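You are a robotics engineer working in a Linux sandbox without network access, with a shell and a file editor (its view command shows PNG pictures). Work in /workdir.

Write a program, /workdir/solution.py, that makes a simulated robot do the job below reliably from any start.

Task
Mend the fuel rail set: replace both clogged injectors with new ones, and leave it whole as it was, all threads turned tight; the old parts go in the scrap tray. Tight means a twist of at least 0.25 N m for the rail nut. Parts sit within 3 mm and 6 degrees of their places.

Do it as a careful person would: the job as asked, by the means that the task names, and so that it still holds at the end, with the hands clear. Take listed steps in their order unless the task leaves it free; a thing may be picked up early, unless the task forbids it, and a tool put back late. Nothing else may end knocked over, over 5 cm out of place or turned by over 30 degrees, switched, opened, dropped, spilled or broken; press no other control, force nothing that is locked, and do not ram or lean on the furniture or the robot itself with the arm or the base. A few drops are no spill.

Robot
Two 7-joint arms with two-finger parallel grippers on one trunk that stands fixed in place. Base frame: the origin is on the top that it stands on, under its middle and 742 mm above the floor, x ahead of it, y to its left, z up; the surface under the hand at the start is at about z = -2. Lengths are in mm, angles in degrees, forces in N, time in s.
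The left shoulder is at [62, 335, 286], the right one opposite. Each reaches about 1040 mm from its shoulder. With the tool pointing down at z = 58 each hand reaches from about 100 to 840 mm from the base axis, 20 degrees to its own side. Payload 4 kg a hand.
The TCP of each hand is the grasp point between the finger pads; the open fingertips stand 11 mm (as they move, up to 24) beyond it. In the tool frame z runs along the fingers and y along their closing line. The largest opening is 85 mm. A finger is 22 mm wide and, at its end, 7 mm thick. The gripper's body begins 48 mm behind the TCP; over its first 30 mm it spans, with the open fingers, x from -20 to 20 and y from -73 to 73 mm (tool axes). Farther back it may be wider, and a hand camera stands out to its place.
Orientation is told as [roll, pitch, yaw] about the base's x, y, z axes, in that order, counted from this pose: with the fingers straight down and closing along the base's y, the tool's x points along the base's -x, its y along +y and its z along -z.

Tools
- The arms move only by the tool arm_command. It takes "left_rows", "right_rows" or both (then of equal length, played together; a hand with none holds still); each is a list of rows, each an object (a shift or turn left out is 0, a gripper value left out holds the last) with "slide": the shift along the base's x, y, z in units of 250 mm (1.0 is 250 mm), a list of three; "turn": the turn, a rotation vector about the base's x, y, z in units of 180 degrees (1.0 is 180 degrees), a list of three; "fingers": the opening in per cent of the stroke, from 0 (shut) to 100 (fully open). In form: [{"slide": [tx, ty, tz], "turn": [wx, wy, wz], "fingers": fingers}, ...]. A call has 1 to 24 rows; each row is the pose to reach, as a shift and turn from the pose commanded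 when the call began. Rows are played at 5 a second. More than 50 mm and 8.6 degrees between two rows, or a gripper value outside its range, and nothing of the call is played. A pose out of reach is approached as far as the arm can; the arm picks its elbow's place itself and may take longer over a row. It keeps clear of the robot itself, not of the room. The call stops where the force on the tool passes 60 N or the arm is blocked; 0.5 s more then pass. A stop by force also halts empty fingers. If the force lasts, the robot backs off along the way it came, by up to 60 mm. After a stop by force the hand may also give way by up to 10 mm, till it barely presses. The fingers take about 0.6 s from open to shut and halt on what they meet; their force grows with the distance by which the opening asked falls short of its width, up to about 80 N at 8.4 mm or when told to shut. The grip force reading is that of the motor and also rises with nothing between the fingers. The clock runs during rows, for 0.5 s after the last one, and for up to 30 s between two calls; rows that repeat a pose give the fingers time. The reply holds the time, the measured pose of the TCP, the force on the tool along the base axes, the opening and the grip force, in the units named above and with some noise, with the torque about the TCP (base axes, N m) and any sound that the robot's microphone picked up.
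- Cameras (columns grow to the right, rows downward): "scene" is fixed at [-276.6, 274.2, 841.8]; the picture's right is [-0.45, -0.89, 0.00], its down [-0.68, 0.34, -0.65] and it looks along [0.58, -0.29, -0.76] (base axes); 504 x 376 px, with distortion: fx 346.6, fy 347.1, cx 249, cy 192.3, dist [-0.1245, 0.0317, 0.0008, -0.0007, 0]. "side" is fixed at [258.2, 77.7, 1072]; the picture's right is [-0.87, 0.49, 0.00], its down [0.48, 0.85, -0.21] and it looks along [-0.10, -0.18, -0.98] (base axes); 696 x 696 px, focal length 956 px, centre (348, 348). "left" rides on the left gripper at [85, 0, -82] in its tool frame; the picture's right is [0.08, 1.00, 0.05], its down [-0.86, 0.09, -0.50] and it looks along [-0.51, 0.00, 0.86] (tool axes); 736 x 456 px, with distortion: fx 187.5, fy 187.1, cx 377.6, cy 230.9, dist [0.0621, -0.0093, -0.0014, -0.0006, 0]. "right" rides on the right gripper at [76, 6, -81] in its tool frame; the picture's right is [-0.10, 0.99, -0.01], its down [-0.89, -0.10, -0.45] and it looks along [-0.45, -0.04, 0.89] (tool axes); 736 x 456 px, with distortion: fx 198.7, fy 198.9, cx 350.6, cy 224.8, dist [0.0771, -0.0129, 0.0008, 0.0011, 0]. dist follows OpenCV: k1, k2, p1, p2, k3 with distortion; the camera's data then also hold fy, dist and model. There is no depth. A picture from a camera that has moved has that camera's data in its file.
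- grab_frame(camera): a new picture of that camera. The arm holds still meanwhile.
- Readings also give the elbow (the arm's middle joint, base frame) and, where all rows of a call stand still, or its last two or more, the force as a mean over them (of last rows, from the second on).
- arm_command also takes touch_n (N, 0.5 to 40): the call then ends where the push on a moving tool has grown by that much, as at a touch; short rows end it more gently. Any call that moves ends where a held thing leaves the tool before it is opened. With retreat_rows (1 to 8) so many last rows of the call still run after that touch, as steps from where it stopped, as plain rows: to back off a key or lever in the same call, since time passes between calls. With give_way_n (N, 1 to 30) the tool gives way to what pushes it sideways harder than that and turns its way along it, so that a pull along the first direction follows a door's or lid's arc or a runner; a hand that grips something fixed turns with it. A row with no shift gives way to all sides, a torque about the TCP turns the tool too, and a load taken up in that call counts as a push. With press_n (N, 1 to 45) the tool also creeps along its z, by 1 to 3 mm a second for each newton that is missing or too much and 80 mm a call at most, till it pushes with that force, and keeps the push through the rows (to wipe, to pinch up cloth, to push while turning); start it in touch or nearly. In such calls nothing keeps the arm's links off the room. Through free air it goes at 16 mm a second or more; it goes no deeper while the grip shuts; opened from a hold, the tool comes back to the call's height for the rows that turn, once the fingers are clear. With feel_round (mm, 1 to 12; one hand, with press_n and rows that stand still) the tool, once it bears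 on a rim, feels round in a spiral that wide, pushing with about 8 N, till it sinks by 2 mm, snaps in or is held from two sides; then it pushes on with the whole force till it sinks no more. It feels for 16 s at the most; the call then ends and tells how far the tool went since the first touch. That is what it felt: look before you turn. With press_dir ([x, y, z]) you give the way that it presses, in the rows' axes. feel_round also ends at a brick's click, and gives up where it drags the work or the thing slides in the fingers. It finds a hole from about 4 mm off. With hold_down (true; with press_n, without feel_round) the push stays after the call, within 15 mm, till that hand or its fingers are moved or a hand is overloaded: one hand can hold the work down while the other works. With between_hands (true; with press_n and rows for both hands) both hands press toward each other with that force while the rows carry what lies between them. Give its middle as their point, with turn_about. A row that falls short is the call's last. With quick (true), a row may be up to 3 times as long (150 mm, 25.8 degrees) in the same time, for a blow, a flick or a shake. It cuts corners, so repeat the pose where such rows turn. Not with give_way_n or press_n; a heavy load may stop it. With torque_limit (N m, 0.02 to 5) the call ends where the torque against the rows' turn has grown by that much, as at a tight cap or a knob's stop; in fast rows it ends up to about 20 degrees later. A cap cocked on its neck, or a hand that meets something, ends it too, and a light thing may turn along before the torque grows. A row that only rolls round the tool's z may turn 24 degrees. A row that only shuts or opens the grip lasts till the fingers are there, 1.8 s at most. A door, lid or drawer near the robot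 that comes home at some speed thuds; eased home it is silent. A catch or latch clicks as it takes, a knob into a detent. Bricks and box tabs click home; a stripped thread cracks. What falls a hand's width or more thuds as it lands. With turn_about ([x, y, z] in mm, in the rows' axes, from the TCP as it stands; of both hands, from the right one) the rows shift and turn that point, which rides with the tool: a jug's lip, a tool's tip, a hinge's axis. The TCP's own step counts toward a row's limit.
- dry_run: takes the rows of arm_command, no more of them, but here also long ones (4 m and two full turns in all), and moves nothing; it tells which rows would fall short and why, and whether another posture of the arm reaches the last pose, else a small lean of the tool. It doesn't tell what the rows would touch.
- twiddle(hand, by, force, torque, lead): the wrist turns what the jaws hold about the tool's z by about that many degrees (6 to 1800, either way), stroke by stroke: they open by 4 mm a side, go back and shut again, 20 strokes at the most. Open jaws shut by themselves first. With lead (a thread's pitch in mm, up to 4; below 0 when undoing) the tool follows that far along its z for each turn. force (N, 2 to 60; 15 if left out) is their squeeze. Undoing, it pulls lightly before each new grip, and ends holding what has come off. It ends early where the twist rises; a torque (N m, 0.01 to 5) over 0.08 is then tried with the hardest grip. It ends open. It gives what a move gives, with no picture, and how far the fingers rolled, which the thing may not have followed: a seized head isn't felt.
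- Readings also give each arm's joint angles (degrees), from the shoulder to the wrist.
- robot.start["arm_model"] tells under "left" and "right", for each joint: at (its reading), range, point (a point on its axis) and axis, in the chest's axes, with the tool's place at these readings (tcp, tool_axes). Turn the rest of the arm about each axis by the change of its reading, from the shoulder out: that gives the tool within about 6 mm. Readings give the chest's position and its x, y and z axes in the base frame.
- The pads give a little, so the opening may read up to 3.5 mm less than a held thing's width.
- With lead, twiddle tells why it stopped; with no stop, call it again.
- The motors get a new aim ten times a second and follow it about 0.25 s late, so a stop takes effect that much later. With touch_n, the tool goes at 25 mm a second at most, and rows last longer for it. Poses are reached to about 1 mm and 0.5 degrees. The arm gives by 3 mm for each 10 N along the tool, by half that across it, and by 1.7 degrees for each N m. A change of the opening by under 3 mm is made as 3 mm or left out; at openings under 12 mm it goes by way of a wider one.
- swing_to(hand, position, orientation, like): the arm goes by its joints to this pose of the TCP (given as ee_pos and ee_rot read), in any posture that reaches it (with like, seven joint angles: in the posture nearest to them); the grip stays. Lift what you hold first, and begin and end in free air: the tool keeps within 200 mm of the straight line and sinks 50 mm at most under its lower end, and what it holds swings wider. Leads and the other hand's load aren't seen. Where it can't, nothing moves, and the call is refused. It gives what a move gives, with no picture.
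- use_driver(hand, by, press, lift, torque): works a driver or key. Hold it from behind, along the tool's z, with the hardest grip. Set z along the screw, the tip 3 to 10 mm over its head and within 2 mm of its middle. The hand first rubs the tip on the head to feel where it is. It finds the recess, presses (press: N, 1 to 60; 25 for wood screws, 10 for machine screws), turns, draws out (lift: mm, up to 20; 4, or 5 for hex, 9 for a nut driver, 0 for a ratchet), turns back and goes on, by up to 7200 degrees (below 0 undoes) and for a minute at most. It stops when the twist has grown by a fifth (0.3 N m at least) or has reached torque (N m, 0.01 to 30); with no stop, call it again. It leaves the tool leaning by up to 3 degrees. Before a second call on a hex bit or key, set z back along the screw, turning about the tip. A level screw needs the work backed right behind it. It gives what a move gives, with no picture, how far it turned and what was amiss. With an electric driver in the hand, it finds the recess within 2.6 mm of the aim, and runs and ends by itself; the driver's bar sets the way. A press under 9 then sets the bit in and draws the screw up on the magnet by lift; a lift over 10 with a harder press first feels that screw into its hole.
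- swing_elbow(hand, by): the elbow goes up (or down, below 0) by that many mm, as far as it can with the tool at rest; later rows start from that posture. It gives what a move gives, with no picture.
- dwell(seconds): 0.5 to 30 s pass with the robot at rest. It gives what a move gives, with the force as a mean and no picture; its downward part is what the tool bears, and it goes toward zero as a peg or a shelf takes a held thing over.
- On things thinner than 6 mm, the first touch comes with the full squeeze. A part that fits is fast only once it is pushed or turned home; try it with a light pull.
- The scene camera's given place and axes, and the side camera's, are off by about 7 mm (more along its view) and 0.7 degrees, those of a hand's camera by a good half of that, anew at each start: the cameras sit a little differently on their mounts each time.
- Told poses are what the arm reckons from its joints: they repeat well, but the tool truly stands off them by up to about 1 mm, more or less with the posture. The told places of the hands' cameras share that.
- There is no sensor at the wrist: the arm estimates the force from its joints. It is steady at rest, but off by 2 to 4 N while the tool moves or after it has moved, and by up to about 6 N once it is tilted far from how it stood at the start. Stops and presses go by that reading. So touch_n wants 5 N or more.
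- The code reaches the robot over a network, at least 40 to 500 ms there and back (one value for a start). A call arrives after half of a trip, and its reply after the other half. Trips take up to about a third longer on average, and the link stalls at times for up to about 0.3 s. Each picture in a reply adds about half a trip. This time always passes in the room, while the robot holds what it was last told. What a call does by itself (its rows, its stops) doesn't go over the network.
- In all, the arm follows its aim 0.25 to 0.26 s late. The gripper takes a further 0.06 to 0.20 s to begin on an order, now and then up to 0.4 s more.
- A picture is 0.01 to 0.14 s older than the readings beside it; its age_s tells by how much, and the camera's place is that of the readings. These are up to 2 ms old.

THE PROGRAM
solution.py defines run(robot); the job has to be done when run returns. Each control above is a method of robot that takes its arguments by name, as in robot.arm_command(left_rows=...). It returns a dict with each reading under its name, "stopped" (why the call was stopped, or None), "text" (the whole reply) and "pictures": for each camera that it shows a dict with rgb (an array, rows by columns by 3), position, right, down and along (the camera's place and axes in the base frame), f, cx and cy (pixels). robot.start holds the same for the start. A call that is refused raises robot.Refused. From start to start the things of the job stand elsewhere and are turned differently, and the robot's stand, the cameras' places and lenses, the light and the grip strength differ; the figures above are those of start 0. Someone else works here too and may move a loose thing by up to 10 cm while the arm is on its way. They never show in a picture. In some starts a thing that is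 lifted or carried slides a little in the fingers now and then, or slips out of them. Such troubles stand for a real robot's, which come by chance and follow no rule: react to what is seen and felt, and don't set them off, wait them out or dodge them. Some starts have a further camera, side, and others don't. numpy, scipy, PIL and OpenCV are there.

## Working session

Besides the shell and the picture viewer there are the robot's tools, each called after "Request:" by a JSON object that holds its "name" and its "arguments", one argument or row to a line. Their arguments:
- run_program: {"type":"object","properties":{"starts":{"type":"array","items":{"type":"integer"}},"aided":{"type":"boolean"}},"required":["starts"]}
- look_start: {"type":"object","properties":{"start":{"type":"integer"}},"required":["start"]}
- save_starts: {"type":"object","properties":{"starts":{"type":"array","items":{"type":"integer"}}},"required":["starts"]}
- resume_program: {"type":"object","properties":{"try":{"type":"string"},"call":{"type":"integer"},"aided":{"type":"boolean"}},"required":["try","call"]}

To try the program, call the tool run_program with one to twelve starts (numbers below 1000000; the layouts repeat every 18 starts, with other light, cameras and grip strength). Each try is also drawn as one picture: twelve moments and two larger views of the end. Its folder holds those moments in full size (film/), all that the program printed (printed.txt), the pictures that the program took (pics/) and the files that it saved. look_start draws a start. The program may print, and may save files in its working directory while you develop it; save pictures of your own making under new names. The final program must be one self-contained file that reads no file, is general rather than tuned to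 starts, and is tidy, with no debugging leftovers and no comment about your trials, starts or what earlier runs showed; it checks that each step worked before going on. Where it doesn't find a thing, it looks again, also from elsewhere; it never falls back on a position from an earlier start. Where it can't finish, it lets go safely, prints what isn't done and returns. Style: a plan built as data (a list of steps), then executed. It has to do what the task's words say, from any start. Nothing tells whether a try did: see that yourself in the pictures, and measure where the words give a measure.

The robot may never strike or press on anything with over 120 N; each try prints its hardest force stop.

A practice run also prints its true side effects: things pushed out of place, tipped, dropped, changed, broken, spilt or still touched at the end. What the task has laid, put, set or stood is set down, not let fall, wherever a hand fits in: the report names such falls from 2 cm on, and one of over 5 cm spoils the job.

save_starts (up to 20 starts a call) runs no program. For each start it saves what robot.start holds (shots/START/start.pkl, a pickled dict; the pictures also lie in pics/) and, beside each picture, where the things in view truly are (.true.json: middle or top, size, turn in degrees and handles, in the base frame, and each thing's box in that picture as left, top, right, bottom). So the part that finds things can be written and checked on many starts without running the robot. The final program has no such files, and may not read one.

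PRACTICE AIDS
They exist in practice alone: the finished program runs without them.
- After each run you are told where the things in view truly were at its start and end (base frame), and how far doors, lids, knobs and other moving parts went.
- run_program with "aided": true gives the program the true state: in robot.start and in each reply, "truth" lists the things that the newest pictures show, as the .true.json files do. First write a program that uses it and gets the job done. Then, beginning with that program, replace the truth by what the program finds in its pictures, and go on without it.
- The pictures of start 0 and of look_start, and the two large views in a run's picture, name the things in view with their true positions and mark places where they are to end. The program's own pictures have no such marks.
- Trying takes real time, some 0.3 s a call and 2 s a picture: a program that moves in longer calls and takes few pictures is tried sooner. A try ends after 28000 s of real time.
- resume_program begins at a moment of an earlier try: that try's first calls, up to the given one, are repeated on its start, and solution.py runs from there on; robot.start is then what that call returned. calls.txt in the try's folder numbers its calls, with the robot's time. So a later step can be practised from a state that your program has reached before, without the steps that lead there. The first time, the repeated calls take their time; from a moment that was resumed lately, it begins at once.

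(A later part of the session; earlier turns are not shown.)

Request:
{"name": "run_program", "arguments": {
  "starts": [86,91,99,67,68,69,70,71,93,94]
}}

```text
start 86: the program ran to its end; ended at 1573 s after 702 calls; force stops 0; side effects: none; picture: runs/029_start86/film.png
truly, at the start (base frame, mm): fuel rail middle [252.0, -80.0, 121.0], turned -55.0 degrees; port injector middle [92.0, 240.0, 6.0], turned 29.0 degrees; port injector middle [50.0, 176.0, 4.0], turned 79.0 degrees; port injector middle [269.0, -113.0, 74.0], turned -55.0 degrees; port injector middle [311.0, -174.0, 74.0], turned -55.0 degrees; rail nut middle [158.0, 54.0, 139.0], turned 108.0 degrees; rail nut middle [345.0, -213.0, 138.0], turned -55.0 degrees; clogged injector middle [226.0, -52.0, 74.0], turned -55.0 degrees; clogged injector middle [183.0, 9.0, 74.0], turned -55.0 degrees; scrap tray inside top [372.0, -332.0, -2.0], turned -72.0 degrees; leaflet middle [401.0, 161.0, 127.0], turned -55.0 degrees; leaflet middle [728.0, 274.0, 127.0], turned 119.0 degrees; scrap tray middle [372.0, -332.0, 11.0], turned 108.0 degrees
truly, at the end (base frame, mm): fuel rail middle [252.0, -80.0, 121.0], turned -55.0 degrees; port injector middle [183.0, 9.0, 74.0], turned -56.0 degrees; port injector middle [226.0, -52.0, 74.0], turned -55.0 degrees; port injector middle [269.0, -113.0, 74.0], turned -55.0 degrees; port injector middle [311.0, -174.0, 74.0], turned -55.0 degrees; rail nut middle [158.0, 54.0, 138.0], turned -90.0 degrees; rail nut middle [345.0, -213.0, 138.0], turned 150.0 degrees; clogged injector middle [345.0, -307.0, 8.0], turned 139.0 degrees; clogged injector middle [407.0, -375.0, 8.0], turned 129.0 degrees; scrap tray inside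 top [372.0, -332.0, -2.0], turned -72.0 degrees; scrap tray middle [372.0, -332.0, 11.0], turned 108.0 degrees
The fuel rail set is mended.

start 91: the program ran to its end; ended at 1553 s after 784 calls; force stops 0; side effects: none; picture: runs/029_start91/film.png
truly, at the start (base frame, mm): fuel rail middle [214.0, 83.0, 107.0], turned -84.0 degrees; port injector middle [151.0, 167.0, -1.0], turned 66.0 degrees; port injector middle [206.0, 117.0, 63.0], turned -84.0 degrees; port injector middle [295.0, 261.0, -1.0], turned 97.0 degrees; port injector middle [221.0, -19.0, 63.0], turned -84.0 degrees; rail nut middle [197.0, 232.0, 125.0], turned -16.0 degrees; rail nut middle [231.0, -66.0, 123.0], turned 34.0 degrees; clogged injector middle [198.0, 185.0, 63.0], turned -84.0 degrees; clogged injector middle [213.0, 49.0, 63.0], turned -84.0 degrees; scrap tray inside top [255.0, -200.0, -6.0], turned 111.0 degrees; leaflet middle [501.0, 135.0, 121.0], turned -74.0 degrees; scrap tray middle [255.0, -200.0, 8.0], turned -69.0 degrees
truly, at the end (base frame, mm): fuel rail middle [215.0, 83.0, 107.0], turned -84.0 degrees; port injector middle [198.0, 185.0, 63.0], turned -84.0 degrees; port injector middle [206.0, 117.0, 63.0], turned -84.0 degrees; port injector middle [213.0, 49.0, 63.0], turned -85.0 degrees; port injector middle [221.0, -19.0, 63.0], turned -84.0 degrees; rail nut middle [197.0, 232.0, 122.0], turned 59.0 degrees; rail nut middle [231.0, -66.0, 122.0], turned -148.0 degrees; clogged injector middle [263.0, -205.0, 3.0], turned 45.0 degrees; clogged injector middle [265.0, -152.0, 3.0], turned -85.0 degrees; scrap tray inside top [255.0, -200.0, -6.0], turned 111.0 degrees
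Trouble in the step 'take off the first rail nut': the right arm was stopped on its way.
Trouble in the step 'put the rail back': the rail slipped out of the left hand.
Trouble in the step 'screw the second rail nut on tight': the nut slipped out of the right hand.
The fuel rail set is mended.

start 99: the program ran to its end; ended at 660 s after 311 calls; force stops 0; side effects: none; picture: runs/029_start99/film.png
truly, at the start (base frame, mm): fuel rail middle [235.0, 112.0, 108.0], turned -95.0 degrees; port injector middle [153.0, 315.0, 1.0], turned -81.0 degrees; port injector middle [233.0, 146.0, 65.0], turned -95.0 degrees; port injector middle [416.0, 293.0, 1.0], turned -54.0 degrees; port injector middle [221.0, 11.0, 65.0], turned -95.0 degrees; rail nut middle [248.0, 260.0, 123.0], turned -95.0 degrees; rail nut middle [222.0, -36.0, 125.0], turned -95.0 degrees; clogged injector middle [227.0, 79.0, 65.0], turned -95.0 degrees; clogged injector middle [239.0, 213.0, 65.0], turned -95.0 degrees; scrap tray inside top [192.0, -180.0, -3.0], turned 91.0 degrees; leaflet middle [496.0, 4.0, 129.0], turned -106.0 degrees
truly, at the end (base frame, mm): fuel rail middle [396.0, 525.0, 14.0], turned 10.0 degrees; port injector middle [153.0, 315.0, 1.0], turned -81.0 degrees; port injector middle [233.0, 146.0, 65.0], turned -95.0 degrees; port injector middle [416.0, 293.0, 1.0], turned -54.0 degrees; port injector middle [221.0, 11.0, 65.0], turned -95.0 degrees; rail nut middle [446.0, 451.0, 0.0], turned -9.0 degrees; rail nut middle [444.0, -375.0, 0.0], turned -30.0 degrees; clogged injector middle [227.0, 79.0, 65.0], turned -95.0 degrees; clogged injector middle [239.0, 213.0, 65.0], turned -95.0 degrees; scrap tray inside top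 [192.0, -180.0, -3.0], turned 91.0 degrees
Trouble in the step 'scrap the first clogged injector': the injector does not come up.
Trouble in the step 'scrap the first clogged injector': the injector does not come up.
Trouble in the step 'scrap the first clogged injector': the injector does not come up.
Trouble in the step 'scrap the first clogged injector': the injector does not come up.
Trouble in the step 'scrap the first clogged injector': the injector does not come up.
Trouble in the step 'scrap the first clogged injector': the injector does not come up.
Trouble in the step 'scrap the first clogged injector': the injector does not come up.
Trouble in the step 'scrap the first clogged injector': the injector does not come up.
Not done: scrap the first clogged injector; scrap the second clogged injector; fit the first new injector; fit the second new injector; put the rail back; screw the first rail nut on tight; screw the second rail nut on tight.

start 67: the program ran to its end; ended at 1175 s after 581 calls; force stops 0; side effects: none; picture: runs/029_start67/film.png
truly, at the start (base frame, mm): fuel rail middle [272.0, 64.0, 115.0], turned -93.0 degrees; port injector middle [272.0, 169.0, 71.0], turned -93.0 degrees; port injector middle [323.0, 132.0, 28.0], turned 129.0 degrees; port injector middle [265.0, 30.0, 71.0], turned -93.0 degrees; port injector middle [364.0, 239.0, 6.0], turned 141.0 degrees; rail nut middle [280.0, 217.0, 133.0], turned -170.0 degrees; rail nut middle [264.0, -88.0, 131.0], turned -93.0 degrees; clogged injector middle [269.0, 99.0, 71.0], turned -93.0 degrees; clogged injector middle [262.0, -40.0, 71.0], turned -93.0 degrees; scrap tray inside top [236.0, -234.0, 1.0], turned 88.0 degrees; leaflet middle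 [540.0, 55.0, 127.0], turned -102.0 degrees; scrap tray middle [236.0, -234.0, 16.0], turned -92.0 degrees
truly, at the end (base frame, mm): fuel rail middle [272.0, 64.0, 115.0], turned -93.0 degrees; port injector middle [272.0, 169.0, 71.0], turned -93.0 degrees; port injector middle [269.0, 99.0, 71.0], turned -92.0 degrees; port injector middle [265.0, 30.0, 71.0], turned -93.0 degrees; port injector middle [262.0, -40.0, 71.0], turned -92.0 degrees; rail nut middle [280.0, 217.0, 131.0], turned 88.0 degrees; rail nut middle [264.0, -88.0, 131.0], turned 108.0 degrees; clogged injector middle [229.0, -189.0, 10.0], turned 119.0 degrees; clogged injector middle [229.0, -246.0, 10.0], turned -117.0 degrees; scrap tray inside top [236.0, -233.0, 1.0], turned 88.0 degrees
The fuel rail set is mended.

start 68: the program ran to its end; ended at 1497 s after 691 calls; force stops 0; side effects: none; picture: runs/029_start68/film.png
truly, at the start (base frame, mm): fuel rail middle [251.0, -80.0, 121.0], turned -55.0 degrees; port injector middle [88.0, 238.0, 4.0], turned -151.0 degrees; port injector middle [52.0, 176.0, 4.0], turned 78.0 degrees; port injector middle [269.0, -113.0, 74.0], turned -55.0 degrees; port injector middle [311.0, -174.0, 74.0], turned -55.0 degrees; rail nut middle [158.0, 54.0, 139.0], turned 108.0 degrees; rail nut middle [345.0, -214.0, 138.0], turned -55.0 degrees; clogged injector middle [226.0, -52.0, 74.0], turned -55.0 degrees; clogged injector middle [183.0, 9.0, 74.0], turned -55.0 degrees; scrap tray inside top [372.0, -332.0, -2.0], turned -72.0 degrees; leaflet middle [402.0, 160.0, 127.0], turned -55.0 degrees; scrap tray middle [372.0, -332.0, 11.0], turned 108.0 degrees; leaflet middle [728.0, 274.0, 127.0], turned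 119.0 degrees
truly, at the end (base frame, mm): fuel rail middle [252.0, -79.0, 121.0], turned -55.0 degrees; port injector middle [183.0, 9.0, 74.0], turned -55.0 degrees; port injector middle [226.0, -52.0, 74.0], turned -56.0 degrees; port injector middle [269.0, -113.0, 74.0], turned -55.0 degrees; port injector middle [311.0, -174.0, 74.0], turned -55.0 degrees; rail nut middle [158.0, 54.0, 138.0], turned 111.0 degrees; rail nut middle [345.0, -214.0, 138.0], turned 145.0 degrees; clogged injector middle [394.0, -362.0, 12.0], turned -39.0 degrees; clogged injector middle [415.0, -377.0, 8.0], turned 127.0 degrees; scrap tray inside top [372.0, -333.0, -2.0], turned -72.0 degrees; scrap tray middle [372.0, -333.0, 11.0], turned 108.0 degrees
Trouble in the step 'screw the first rail nut on tight': the nut slipped out of the left hand.
The fuel rail set is mended.

start 69: the program ran to its end; ended at 1426 s after 640 calls; force stops 0; side effects: none; picture: runs/029_start69/film.png
truly, at the start (base frame, mm): fuel rail middle [297.0, -50.0, 124.0], turned -81.0 degrees; port injector middle [275.0, 60.0, 77.0], turned -81.0 degrees; port injector middle [127.0, 87.0, 8.0], turned 174.0 degrees; port injector middle [298.0, -88.0, 77.0], turned -81.0 degrees; port injector middle [242.0, 321.0, 8.0], turned -25.0 degrees; rail nut middle [272.0, 112.0, 141.0], turned 61.0 degrees; rail nut middle [323.0, -212.0, 141.0], turned -81.0 degrees; clogged injector middle [286.0, -14.0, 77.0], turned -81.0 degrees; clogged injector middle [310.0, -162.0, 77.0], turned -81.0 degrees; scrap tray inside top [340.0, -352.0, 0.0], turned 92.0 degrees; leaflet middle [586.0, -44.0, 139.0], turned -90.0 degrees; scrap tray middle [340.0, -352.0,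 14.0], turned -88.0 degrees
truly, at the end (base frame, mm): fuel rail middle [297.0, -50.0, 124.0], turned -81.0 degrees; port injector middle [275.0, 60.0, 77.0], turned -81.0 degrees; port injector middle [286.0, -14.0, 77.0], turned -84.0 degrees; port injector middle [298.0, -88.0, 77.0], turned -81.0 degrees; port injector middle [310.0, -162.0, 77.0], turned -81.0 degrees; rail nut middle [272.0, 112.0, 141.0], turned -46.0 degrees; rail nut middle [323.0, -212.0, 141.0], turned -125.0 degrees; clogged injector middle [335.0, -340.0, 10.0], turned 52.0 degrees; clogged injector middle [338.0, -384.0, 10.0], turned 88.0 degrees; scrap tray inside top [340.0, -352.0, 0.0], turned 92.0 degrees; scrap tray middle [340.0, -352.0, 14.0], turned -88.0 degrees
The fuel rail set is mended.

start 70: the program ran to its end; ended at 1277 s after 601 calls; force stops 0; side effects: none; picture: runs/029_start70/film.png
truly, at the start (base frame, mm): fuel rail middle [267.0, 88.0, 126.0], turned -99.0 degrees; port injector middle [138.0, 114.0, 6.0], turned -77.0 degrees; port injector middle [267.0, 126.0, 78.0], turned -99.0 degrees; port injector middle [242.0, 346.0, 9.0], turned -173.0 degrees; port injector middle [243.0, -25.0, 78.0], turned -99.0 degrees; rail nut middle [293.0, 253.0, 144.0], turned -99.0 degrees; rail nut middle [240.0, -78.0, 144.0], turned -99.0 degrees; clogged injector middle [279.0, 202.0, 78.0], turned -99.0 degrees; clogged injector middle [255.0, 51.0, 78.0], turned -99.0 degrees; scrap tray inside top [214.0, -214.0, 1.0], turned 77.0 degrees; leaflet middle [557.0, -7.0, 129.0], turned -95.0 degrees; scrap tray middle [214.0, -214.0, 15.0], turned -103.0 degrees
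truly, at the end (base frame, mm): fuel rail middle [266.0, 87.0, 126.0], turned -99.0 degrees; port injector middle [279.0, 202.0, 78.0], turned -99.0 degrees; port injector middle [267.0, 126.0, 78.0], turned -99.0 degrees; port injector middle [255.0, 51.0, 78.0], turned -99.0 degrees; port injector middle [243.0, -25.0, 78.0], turned -99.0 degrees; rail nut middle [293.0, 253.0, 144.0], turned -116.0 degrees; rail nut middle [240.0, -78.0, 144.0], turned 54.0 degrees; clogged injector middle [238.0, -241.0, 10.0], turned 139.0 degrees; clogged injector middle [216.0, -197.0, 10.0], turned 109.0 degrees; scrap tray inside top [214.0, -214.0, 1.0], turned 77.0 degrees
The fuel rail set is mended.

start 71: the program ran to its end; ended at 1485 s after 647 calls; force stops 0; side effects: none; picture: runs/029_start71/film.png
truly, at the start (base frame, mm): fuel rail middle [206.0, -71.0, 111.0], turned -84.0 degrees; port injector middle [191.0, 30.0, 68.0], turned -84.0 degrees; port injector middle [109.0, -26.0, 4.0], turned 58.0 degrees; port injector middle [205.0, -105.0, 68.0], turned -84.0 degrees; port injector middle [293.0, 143.0, 5.0], turned -9.0 degrees; rail nut middle [190.0, 78.0, 128.0], turned 142.0 degrees; rail nut middle [222.0, -220.0, 129.0], turned -65.0 degrees; clogged injector middle [198.0, -37.0, 68.0], turned -84.0 degrees; clogged injector middle [212.0, -173.0, 68.0], turned -84.0 degrees; scrap tray inside top [244.0, -355.0, -1.0], turned 116.0 degrees; leaflet middle [505.0, 84.0, 130.0], turned -84.0 degrees; leaflet middle [761.0, -8.0, 130.0], turned 88.0 degrees; scrap tray middle [244.0, -355.0, 13.0], turned -64.0 degrees
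truly, at the end (base frame, mm): fuel rail middle [206.0, -71.0, 111.0], turned -84.0 degrees; port injector middle [191.0, 30.0, 68.0], turned -84.0 degrees; port injector middle [198.0, -37.0, 68.0], turned -85.0 degrees; port injector middle [205.0, -105.0, 68.0], turned -84.0 degrees; port injector middle [212.0, -173.0, 68.0], turned -85.0 degrees; rail nut middle [190.0, 78.0, 126.0], turned 76.0 degrees; rail nut middle [222.0, -220.0, 126.0], turned -155.0 degrees; clogged injector middle [295.0, -386.0, 8.0], turned 135.0 degrees; clogged injector middle [251.0, -345.0, 8.0], turned 82.0 degrees; scrap tray inside top [244.0, -355.0, -1.0], turned 116.0 degrees; scrap tray middle [244.0, -355.0, 13.0], turned -64.0 degrees
The fuel rail set is mended.

start 93: the program ran to its end; ended at 1274 s after 589 calls; force stops 0; side effects: none; picture: runs/029_start93/film.png
truly, at the start (base frame, mm): fuel rail middle [279.0, 81.0, 125.0], turned -81.0 degrees; port injector middle [199.0, 426.0, 4.0], turned 126.0 degrees; port injector middle [267.0, 118.0, 77.0], turned -81.0 degrees; port injector middle [184.0, 55.0, 6.0], turned -36.0 degrees; port injector middle [293.0, -34.0, 77.0], turned -81.0 degrees; rail nut middle [251.0, 247.0, 143.0], turned -81.0 degrees; rail nut middle [307.0, -86.0, 143.0], turned -81.0 degrees; clogged injector middle [280.0, 42.0, 77.0], turned -81.0 degrees; clogged injector middle [255.0, 194.0, 77.0], turned -81.0 degrees; scrap tray inside top [326.0, -189.0, -1.0], turned 98.0 degrees; scrap tray middle [326.0, -189.0, 14.0], turned -82.0 degrees; leaflet middle [515.0, 225.0, 129.0], turned -82.0 degrees
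truly, at the end (base frame, mm): fuel rail middle [279.0, 80.0, 125.0], turned -80.0 degrees; port injector middle [280.0, 42.0, 77.0], turned -81.0 degrees; port injector middle [267.0, 118.0, 77.0], turned -81.0 degrees; port injector middle [255.0, 193.0, 77.0], turned -79.0 degrees; port injector middle [293.0, -34.0, 77.0], turned -81.0 degrees; rail nut middle [251.0, 247.0, 143.0], turned 26.0 degrees; rail nut middle [307.0, -86.0, 143.0], turned 34.0 degrees; clogged injector middle [330.0, -171.0, 9.0], turned 100.0 degrees; clogged injector middle [320.0, -207.0, 9.0], turned -103.0 degrees; scrap tray inside top [326.0, -189.0, -1.0], turned 98.0 degrees
The fuel rail set is mended.

start 94: the program ran to its end; ended at 1583 s after 725 calls; force stops 0; side effects: none; picture: runs/029_start94/film.png
truly, at the start (base frame, mm): fuel rail middle [218.0, 64.0, 112.0], turned -80.0 degrees; port injector middle [85.0, 144.0, 7.0], turned 2.0 degrees; port injector middle [208.0, 97.0, 70.0], turned -80.0 degrees; port injector middle [219.0, 31.0, 70.0], turned -80.0 degrees; port injector middle [112.0, 224.0, 7.0], turned -26.0 degrees; rail nut middle [193.0, 209.0, 128.0], turned -80.0 degrees; rail nut middle [242.0, -80.0, 129.0], turned 126.0 degrees; clogged injector middle [196.0, 162.0, 70.0], turned -80.0 degrees; clogged injector middle [230.0, -35.0, 70.0], turned -80.0 degrees; scrap tray inside top [272.0, -199.0, 3.0], turned 87.0 degrees; leaflet middle [493.0, 42.0, 125.0], turned -74.0 degrees; scrap tray middle [272.0, -199.0, 17.0], turned -93.0 degrees
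truly, at the end (base frame, mm): fuel rail middle [217.0, 65.0, 112.0], turned -80.0 degrees; port injector middle [196.0, 163.0, 70.0], turned -81.0 degrees; port injector middle [208.0, 97.0, 70.0], turned -80.0 degrees; port injector middle [219.0, 31.0, 70.0], turned -80.0 degrees; port injector middle [230.0, -35.0, 70.0], turned -78.0 degrees; rail nut middle [193.0, 209.0, 128.0], turned -142.0 degrees; rail nut middle [242.0, -80.0, 128.0], turned -65.0 degrees; clogged injector middle [231.0, -157.0, 11.0], turned 140.0 degrees; clogged injector middle [281.0, -244.0, 11.0], turned -64.0 degrees; scrap tray inside top [272.0, -199.0, 3.0], turned 87.0 degrees
Trouble in the step 'fit the second new injector': the right arm cannot reach its place.
Trouble in the step 'fit the second new injector': the right arm finds no way to its place.
The fuel rail set is mended.
```

```bash
cd /workdir; ls; ls dev dev/src; ls runs | tail -15
```

```text
dev
pics
runs
shots
solution.py
start0
v
dev:
ba.py
base.py
cal0.py
common.py
dbg.py
e1.py
e10.py
e11.py
e12.py
e13.py
e2.py
e20.py
e21.py
e22.py
e23.py
e3.py
e4.py
e5.py
e6.py
e7.py
e8.py
e9.py
ed.py
kin0.py
lay.py
lg.sh
lib.py
m0.py
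m1.py
mall.sh
mk.sh
mock.py
mock_extra.py
mont.py
nuts.pkl
p1.py
p2.py
p3.py
p4.py
p5.py
par.sh
src
src_017
src_018
src_024
src_025
src_026
src_028
st.py
sumr.py
t1.py
t10.py
t11.py
t12.py
t13.py
t14.py
t15.py
t16.py
t17.py
t18.py
t19.py
t2.py
t20.py
t21.py
t22.py
t23.py
t24.py
t25.py
t26.py
t27.py
t28.py
t3.py
t30.py
t31.py
t32.py
t33.py
t34.py
t35.py
t36.py
t37.py
t38.py
t39.py
t4.py
t40.py
t5.py
t6.py
t7.py
t8.py
t9.py
truth.py
view.py
wrap.txt

dev/src:
a_geometry.py
b_robot_model.py
c_views.py
d_parts.py
e_hands.py
f_things.py
g_bench.py
h_worker.py
i_steps.py
028_start89
028_start90
028_start91
028_start92
028_start99
029_start67
029_start68
029_start69
029_start70
029_start71
029_start86
029_start91
029_start93
029_start94
029_start99
```

```bash
cd /workdir/dev; cat src/i_steps.py
```

```text
# ---------------------------------------------------------------- the steps

PITCH, STROKE = 1.25, 260
PUSH_LIMIT, TWIST_LIMIT, PROOF_TWIST = 50.0, 0.6, 0.3
FAR_TRAY = 14.0


def ring_offsets(*radii):
    return [(0, 0, 0)] + [turn(Z * way) @ (radius, 0, 0) for radius in radii for way in (0, 180, 60, 240, 120, 300)]


def find_everything(worker):
    views = worker.survey(SURVEY)
    try:
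        worker.bench = Bench(views)
    except Trouble:
        worker.bench = Bench(worker.survey(WIDER_SURVEY))


def choose_stroke(worker, nut):
    """The hand that can best turn a nut on its stud, the heading in the middle of its stroke, and the stroke's span."""
    options = []
    for hand, (span, middle) in itertools.product(worker.hands, ((STROKE, 0), (170, -45), (170, 0), (170, 45))):
        middle += heading(nut.pose.at - hand.shoulder)
        poses = [nut.top_grasp(middle + angle, upright(nut.pose.at)).tool for angle in np.linspace(-span, span, 14) / 2]
        cost = (STROKE - span) / 40 + hand.reach_to(nut.pose.at) / 300
        options.append((cost, hand, poses, nut.top_width + PLAY, middle, span))
    hand, _, _, middle, span = worker.choose(options, [nut, worker.bench.rail], ample=6)
    return hand, middle, span


def look_at_nut(worker, hand, nut, middle, stroke):
    """Finds a nut on its stud from three sides, ends above it where the stroke begins, and returns the views."""
    worker.go(hand, from_above(nut.pose.at + 55 * Z, middle), OPEN)
    views = [hand.look()]
    for angle in (stroke / 2, -stroke):
        hand.roll(angle)
        hand.move(hand.aim)
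        views.append(hand.look())
    pose, match = nut.find(views, nut.middle(), 0, worker.bench.table)
    if match < GOOD_MATCH - 0.1 or pose.axes[2, 2] < 0.7:
        worker.locate(nut)
        nut.mounted = nut.home is None or norm(nut.pose.at - nut.home.at) < 15
        raise Trouble("the nut is not seen on its stud")
    nut.pose = pose
    return views


def grip_nut(worker, hand, nut, higher=0.0):
    grasp = nut.top_grasp(heading(hand.aim.axes[:, 0]), nut.pose.moved(higher * Z))
    hand.set_gap(grasp.width + PLAY)
    worker.close_on(hand, nut, grasp)


def regrip_nut(hand, angle):
    """Lets go of a nut, rolls the hand and grips it again."""
    width = hand.gap
    hand.set_gap(width + PLAY)
    hand.roll(angle)
    hand.set_gap(0)
    if abs(hand.gap - width) > 3.5:
        raise Trouble("the nut is no longer between the fingers")


def unscrew(worker, number):
    bench, nut = worker.bench, worker.bench.nuts[number]
    hand, middle, span = choose_stroke(worker, nut)
    views = look_at_nut(worker, hand, nut, middle, span)
    bench.fit_to_ear(views, number)
    grip_nut(worker, hand, nut)
    grip = nut.top_grasp(0, upright(ORIGIN)).tool.inverse()
    for _ in range(0, 12 * 360, span):
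        before = hand.pose @ grip
        if hand.roll(span, span / 360 * PITCH):
            raise Trouble("the nut does not turn")
        nut.pose = hand.pose @ grip
        if nut.pose.at[2] > bench.studs[number][2] + 4 and not hand.is_held_down():
            break
        regrip_nut(hand, -span)
    else:
        raise Trouble("the nut does not come off")
    hand.feel(-8 * Z)
    nut.pose = hand.pose @ grip
    nut.home = nut.pose.moved((before.at - nut.pose.at) * (0.5, 0.5, 0))
    worker.lift(hand, nut, Grasp(hand.pose, hand.gap), 25)


def put_aside(worker, thing):
    worker.park(worker.fetch(thing), [thing.taker])


def take_off_nut(worker, number):
    nut = worker.bench.nuts[number]
    if nut.mounted:
        unscrew(worker, number)
    put_aside(worker, nut)


def reach_for(worker, thing, cost_of):
    """Brings a hand above a thing on the set, and returns it with its grasp. An arm pulls best close in."""
    costs = {hand: cost_of(hand) + max(0, hand.reach_to(thing.pose.at) - 430) / 12 for hand in worker.hands}
    options = [(costs[hand], hand, [grasp.tool], grasp.width + PLAY, grasp)
               for hand in worker.hands for grasp in thing.grasps(worker.bench.table)]
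    hand, _, gap, grasp = worker.choose(options, [thing])
    worker.go(hand, grasp.tool.backed(45), gap)
    return hand, grasp


def take_off_rail(worker):
    bench, rail = worker.bench, worker.bench.rail
    if rail.mounted:
        bench.fit_to_studs()
        hand, grasp = reach_for(worker, rail, lambda hand: hand.reach_to(bench.tray.at) / 1000)
        worker.close_on(hand, rail, grasp)
        worker.lift(hand, rail, grasp)
    put_aside(worker, rail)


def choose_tray_place(worker, hand, injector, grip):
    """A tool pose that lays an injector in the tray, and its cost; the flatter, the better."""
    tray, gap, options = worker.bench.tray, (hand.gap if hand.held else injector.top_width) + PLAY, []
    for tilt, way, roll in itertools.product((62, 52, 40, 27, 15), range(0, 360, 30), range(0, 360, 45)):
        ahead, across = (turn(Z * way) @ tray.axes).T[:2]
        tool = from_above(ORIGIN, heading(ahead) + roll).turned(across * -tilt)
        middle, lowest = injector.middle(tool @ grip), np.vstack(injector.parts(tool @ grip))[:, 2].min()
        cost = (middle[2] - lowest) / 6 + tilt / 100 + 0.5 * abs(tool.axes[2, 1])
        for aside in (-24, 24, 0):
            placed = tool.moved(tray.at + aside * across - middle * (1, 1, 0) + (5 - lowest) * Z)
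            poses = [placed, placed.moved(40 * Z), placed.backed(35)]
            options.append((cost + (aside == 0), hand, poses, gap, cost))
    _, (tool, *_), _, cost = worker.choose(options, least=4, ample=12)
    return tool, cost + strain(hand.side, tool)


def tray_cost(worker, hand, injector, grip):
    try:
        cost = choose_tray_place(worker, hand, injector, grip)[1]
    except NoRoom:
        return FAR_TRAY
    worker.tried.pop()
    return min(cost, FAR_TRAY)


def pull_injector(worker, injector):
    grip = injector.top_grasp(0, upright(ORIGIN)).tool.inverse()
    costs = {hand: tray_cost(worker, hand, injector, grip) + FAR_TRAY * (hand is injector.taker)
             for hand in worker.hands}
    hand, grasp = reach_for(worker, injector, costs.get)
    if Injector(injector.pose, injector.scale).overlap([hand.look()]) > 0.3:
        raise Trouble("the injector that was taken for clogged looks good")
    worker.close_on(hand, injector, grasp)
    worker.lift(hand, injector, grasp)


def look_at_tray(worker, hand):
    """Finds the tray anew, and returns the view that shows it."""
    bench = worker.bench
    for distances in ((150, 190), FAR_LOOKS[1:]):
        views = worker.look_at(bench.tray.at, distances, [hand], count=1)
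        found = find_tray(views, bench.table)
        if found and abs(found[1] - bench.tray_size).max() < 10:
            bench.tray = found[0]
            return views
    raise Trouble("the scrap tray is not in view")


def scrap_injector(worker, number):
    bench = worker.bench
    injector = bench.seated[bench.clogged_seats[number]]
    if injector.mounted:
        pull_injector(worker, injector)
    try:
        hand = (worker.holder_of(injector)
                or worker.pick_up(injector, lambda hand, *_: hand.reach_to(bench.tray.at) / 200))
    except NoRoom:
        if bench.is_in_tray(injector):
            print("A clogged injector has fallen into the tray, where no hand fits round it.")
            return
        raise
    if tray_cost(worker, hand, injector, hand.grip) >= FAR_TRAY:
        worker.park(hand, worker.hands)
        hand = worker.pick_up(injector, lambda other, *_: FAR_TRAY * (other is hand))
    look_at_tray(worker, hand)
    tool = choose_tray_place(worker, hand, injector, hand.grip)[0]
    worker.go(hand, tool.moved(60 * Z))
    hand.move(tool.moved(20 * Z))
    if hand.feel(-22 * Z) and not hand.is_at(tool, 12):
        raise Trouble("the injector did not come down in the tray")
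    worker.let_go(hand)
    others = [part for other in bench.seated if other is not injector for part in other.parts()]
    views = [view.without(others) for view in look_at_tray(worker, hand)]
    pose, match = injector.find(views, injector.middle(), 50, bench.table)
    if match > FAINT_MATCH:
        injector.pose = pose
    if not bench.is_in_tray(injector):
        injector.lost = True
        raise Trouble("the injector does not lie in the tray")


def snap_in(worker, hand):
    """Presses the held injector home in its seat and lets go of it."""
    hand.snapped = False
    worker.lower_home(hand, 19, 6, ring_offsets(2.2, 4.2), 15)
    hand.press(PUSH_LIMIT)
    if not hand.snapped:
        raise Trouble("the injector does not snap into its seat")
    injector = hand.leave()
    injector.pose, injector.mounted = injector.home, True
    worker.let_go(hand)


def look_at_seat(worker, injector):
    """Finds a seated injector's pose from straight above, where its connector stands out."""
    middle, options = injector.middle(), []
    for hand, facing, height in itertools.product(worker.hands, range(0, 360, 20), (120, 150, 190)):
        tool = from_above(ORIGIN, facing)
        tool = tool.moved(middle + height * Z - tool(hand.mount.at))
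        shift, vector = hand.aim.way_to(tool)
        options.append((height / 60 + norm(shift) / 300 + norm(vector) / 300, hand, [tool], OPEN))
    hand, (tool,), _ = worker.choose(options, least=10, ample=25)
    worker.go(hand, tool, OPEN)
    views = [hand.look()]
    turned = [injector.home.turned(Z * yaw) for yaw in range(0, 360, 10)]
    pose = max(turned, key=lambda pose: injector.overlap(views, pose))
    x = align(views, lambda x: injector.outlines(pose.nudged((x[0], x[1], 0, 0, 0, x[2])))[:1], (3, 3, 15))[0]
    if injector.overlap(views, pose.nudged((x[0], x[1], 0, 0, 0, x[2]))) < 0.5:
        raise Trouble("the new injector is not seen in its seat")
    injector.pose = pose.turned(Z * x[2])


def fit_new_injector(worker, number):
    """Puts a new injector in, and again as long as its connector does not point like the others."""
    bench = worker.bench
    injector = bench.spares[number]
    injector.home = bench.seated[bench.clogged_seats[number]].home
    for slack in (3.0, 3.5, 4.0, 5.0):
        if not injector.mounted:
            snap_in(worker, worker.fetch(injector))
        look_at_seat(worker, injector)
        if abs(injector.pose.way_to(injector.home)[1][2]) < slack:
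            return
        hand, grasp = reach_for(worker, injector, lambda hand: norm(hand.aim.at - injector.pose.at) / 300)
        worker.close_on(hand, injector, grasp)
        worker.lift(hand, injector, grasp, 18)
    raise Trouble("the injector's connector does not point the right way")


def put_back_rail(worker):
    rail = worker.bench.rail
    if not rail.mounted:
        hand = worker.fetch(rail)
        worker.lower_home(hand, 22, 6, ring_offsets(1.6) + [(0, 0, 0.6), (0, 0, -0.6)] + ring_offsets(3.2), 15)
        hand.snapped = False
        hand.press(20)
        if not hand.is_at(hand.tool_for_load(rail.home), 4.5):
            raise Trouble("the rail is not down on its posts")
        rail.mounted = True
        worker.let_go(hand)


def start_nut(worker, nut):
    """Sets a nut on its stud and turns it until the thread holds it."""
    hand = worker.fetch(nut)
    worker.lower_home(hand, 10, 2, ring_offsets(1.6, 3.0))
    nut.mounted = True
    hand.leave()
    hand.roll(-120, -PITCH / 3, torque_limit=TWIST_LIMIT)
    worker.let_go(hand)


def turn_down(worker, hand, nut, span, height):
    """Turns a nut down from this height, to the twist limit or past the turns it needs. Tells whether it is tight."""
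    grip_nut(worker, hand, nut, 3)
    grip, lowest = hand.pose.inverse() @ nut.pose, hand.aim.at[2] - max(height, 0)
    for _ in range(0, int(max(height + 0.5, 2) / PITCH * 360), span):
        if hand.roll(-span, max(-span / 360 * PITCH, lowest - hand.aim.at[2]), torque_limit=TWIST_LIMIT):
            break
        regrip_nut(hand, span)
    nut.pose = hand.pose @ grip
    hand.set_gap(hand.gap + PLAY / 2)
    tight = any(hand.meets_twist(PROOF_TWIST) for _ in range(3))
    worker.let_go(hand)
    return tight


def screw_on_nut(worker, number):
    """Turns a nut down in rounds, until a round with the hardest grip no longer sinks it."""
    nut, seat, last = worker.bench.nuts[number], worker.bench.studs[number][2], np.inf
    if not nut.mounted:
        start_nut(worker, nut)
    hand, middle, span = choose_stroke(worker, nut)
    look_at_nut(worker, hand, nut, middle, -span)
    while nut.pose.at[2] < last - 0.9:
        last = nut.pose.at[2]
        tight = turn_down(worker, hand, nut, span, last - seat)
        look_at_nut(worker, hand, nut, middle, -span)
    if nut.pose.at[2] > seat + 3.5:
        unscrew(worker, number)
        raise Trouble("the nut does not go down on the rail")
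    if not tight:
        print(f"A rail nut is down, but the pads slip on it below {PROOF_TWIST} N m; it may not be tight.")


def clear_hands(worker):
    """Sets down whatever is still held and brings both hands to rest."""
    for hand in sorted(worker.hands, key=lambda hand: bool(hand.held)):
        if hand.held:
            worker.park(hand, [hand])
        worker.send_to_rest(hand)


PLAN = [("find the set, the tray and the new injectors", find_everything),
        ("take off the first rail nut", take_off_nut, 0),
        ("take off the second rail nut", take_off_nut, 1),
        ("take off the rail", take_off_rail),
        ("scrap the first clogged injector", scrap_injector, 0),
        ("scrap the second clogged injector", scrap_injector, 1),
        ("fit the first new injector", fit_new_injector, 0),
        ("fit the second new injector", fit_new_injector, 1),
        ("put the rail back", put_back_rail),
        ("screw the first rail nut on tight", screw_on_nut, 0),
        ("screw the second rail nut on tight", screw_on_nut, 1),
        ("bring the hands clear", clear_hands)]
ATTEMPTS = 8


def carry_out(worker, title, step, *arguments):
    """Tries a step until it has worked, and tells whether it has. Each step takes up from the state that it finds."""
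    worker.tried.clear()
    for _ in range(ATTEMPTS):
        try:
            step(worker, *arguments)
            return True
        except worker.troubles as trouble:
            print(f"Trouble in the step '{title}': {trouble}.")
            with contextlib.suppress(*worker.troubles):
                worker.draw_back()
    return False


def run(robot):
    worker = Worker(robot)
    for number, step in enumerate(PLAN):
        if not carry_out(worker, *step):
            carry_out(worker, *PLAN[-1])
            print("Not done: " + "; ".join(title for title, *_ in PLAN[number:-1] or [step]) + ".")
            return
    print("The fuel rail set is mended.")
```

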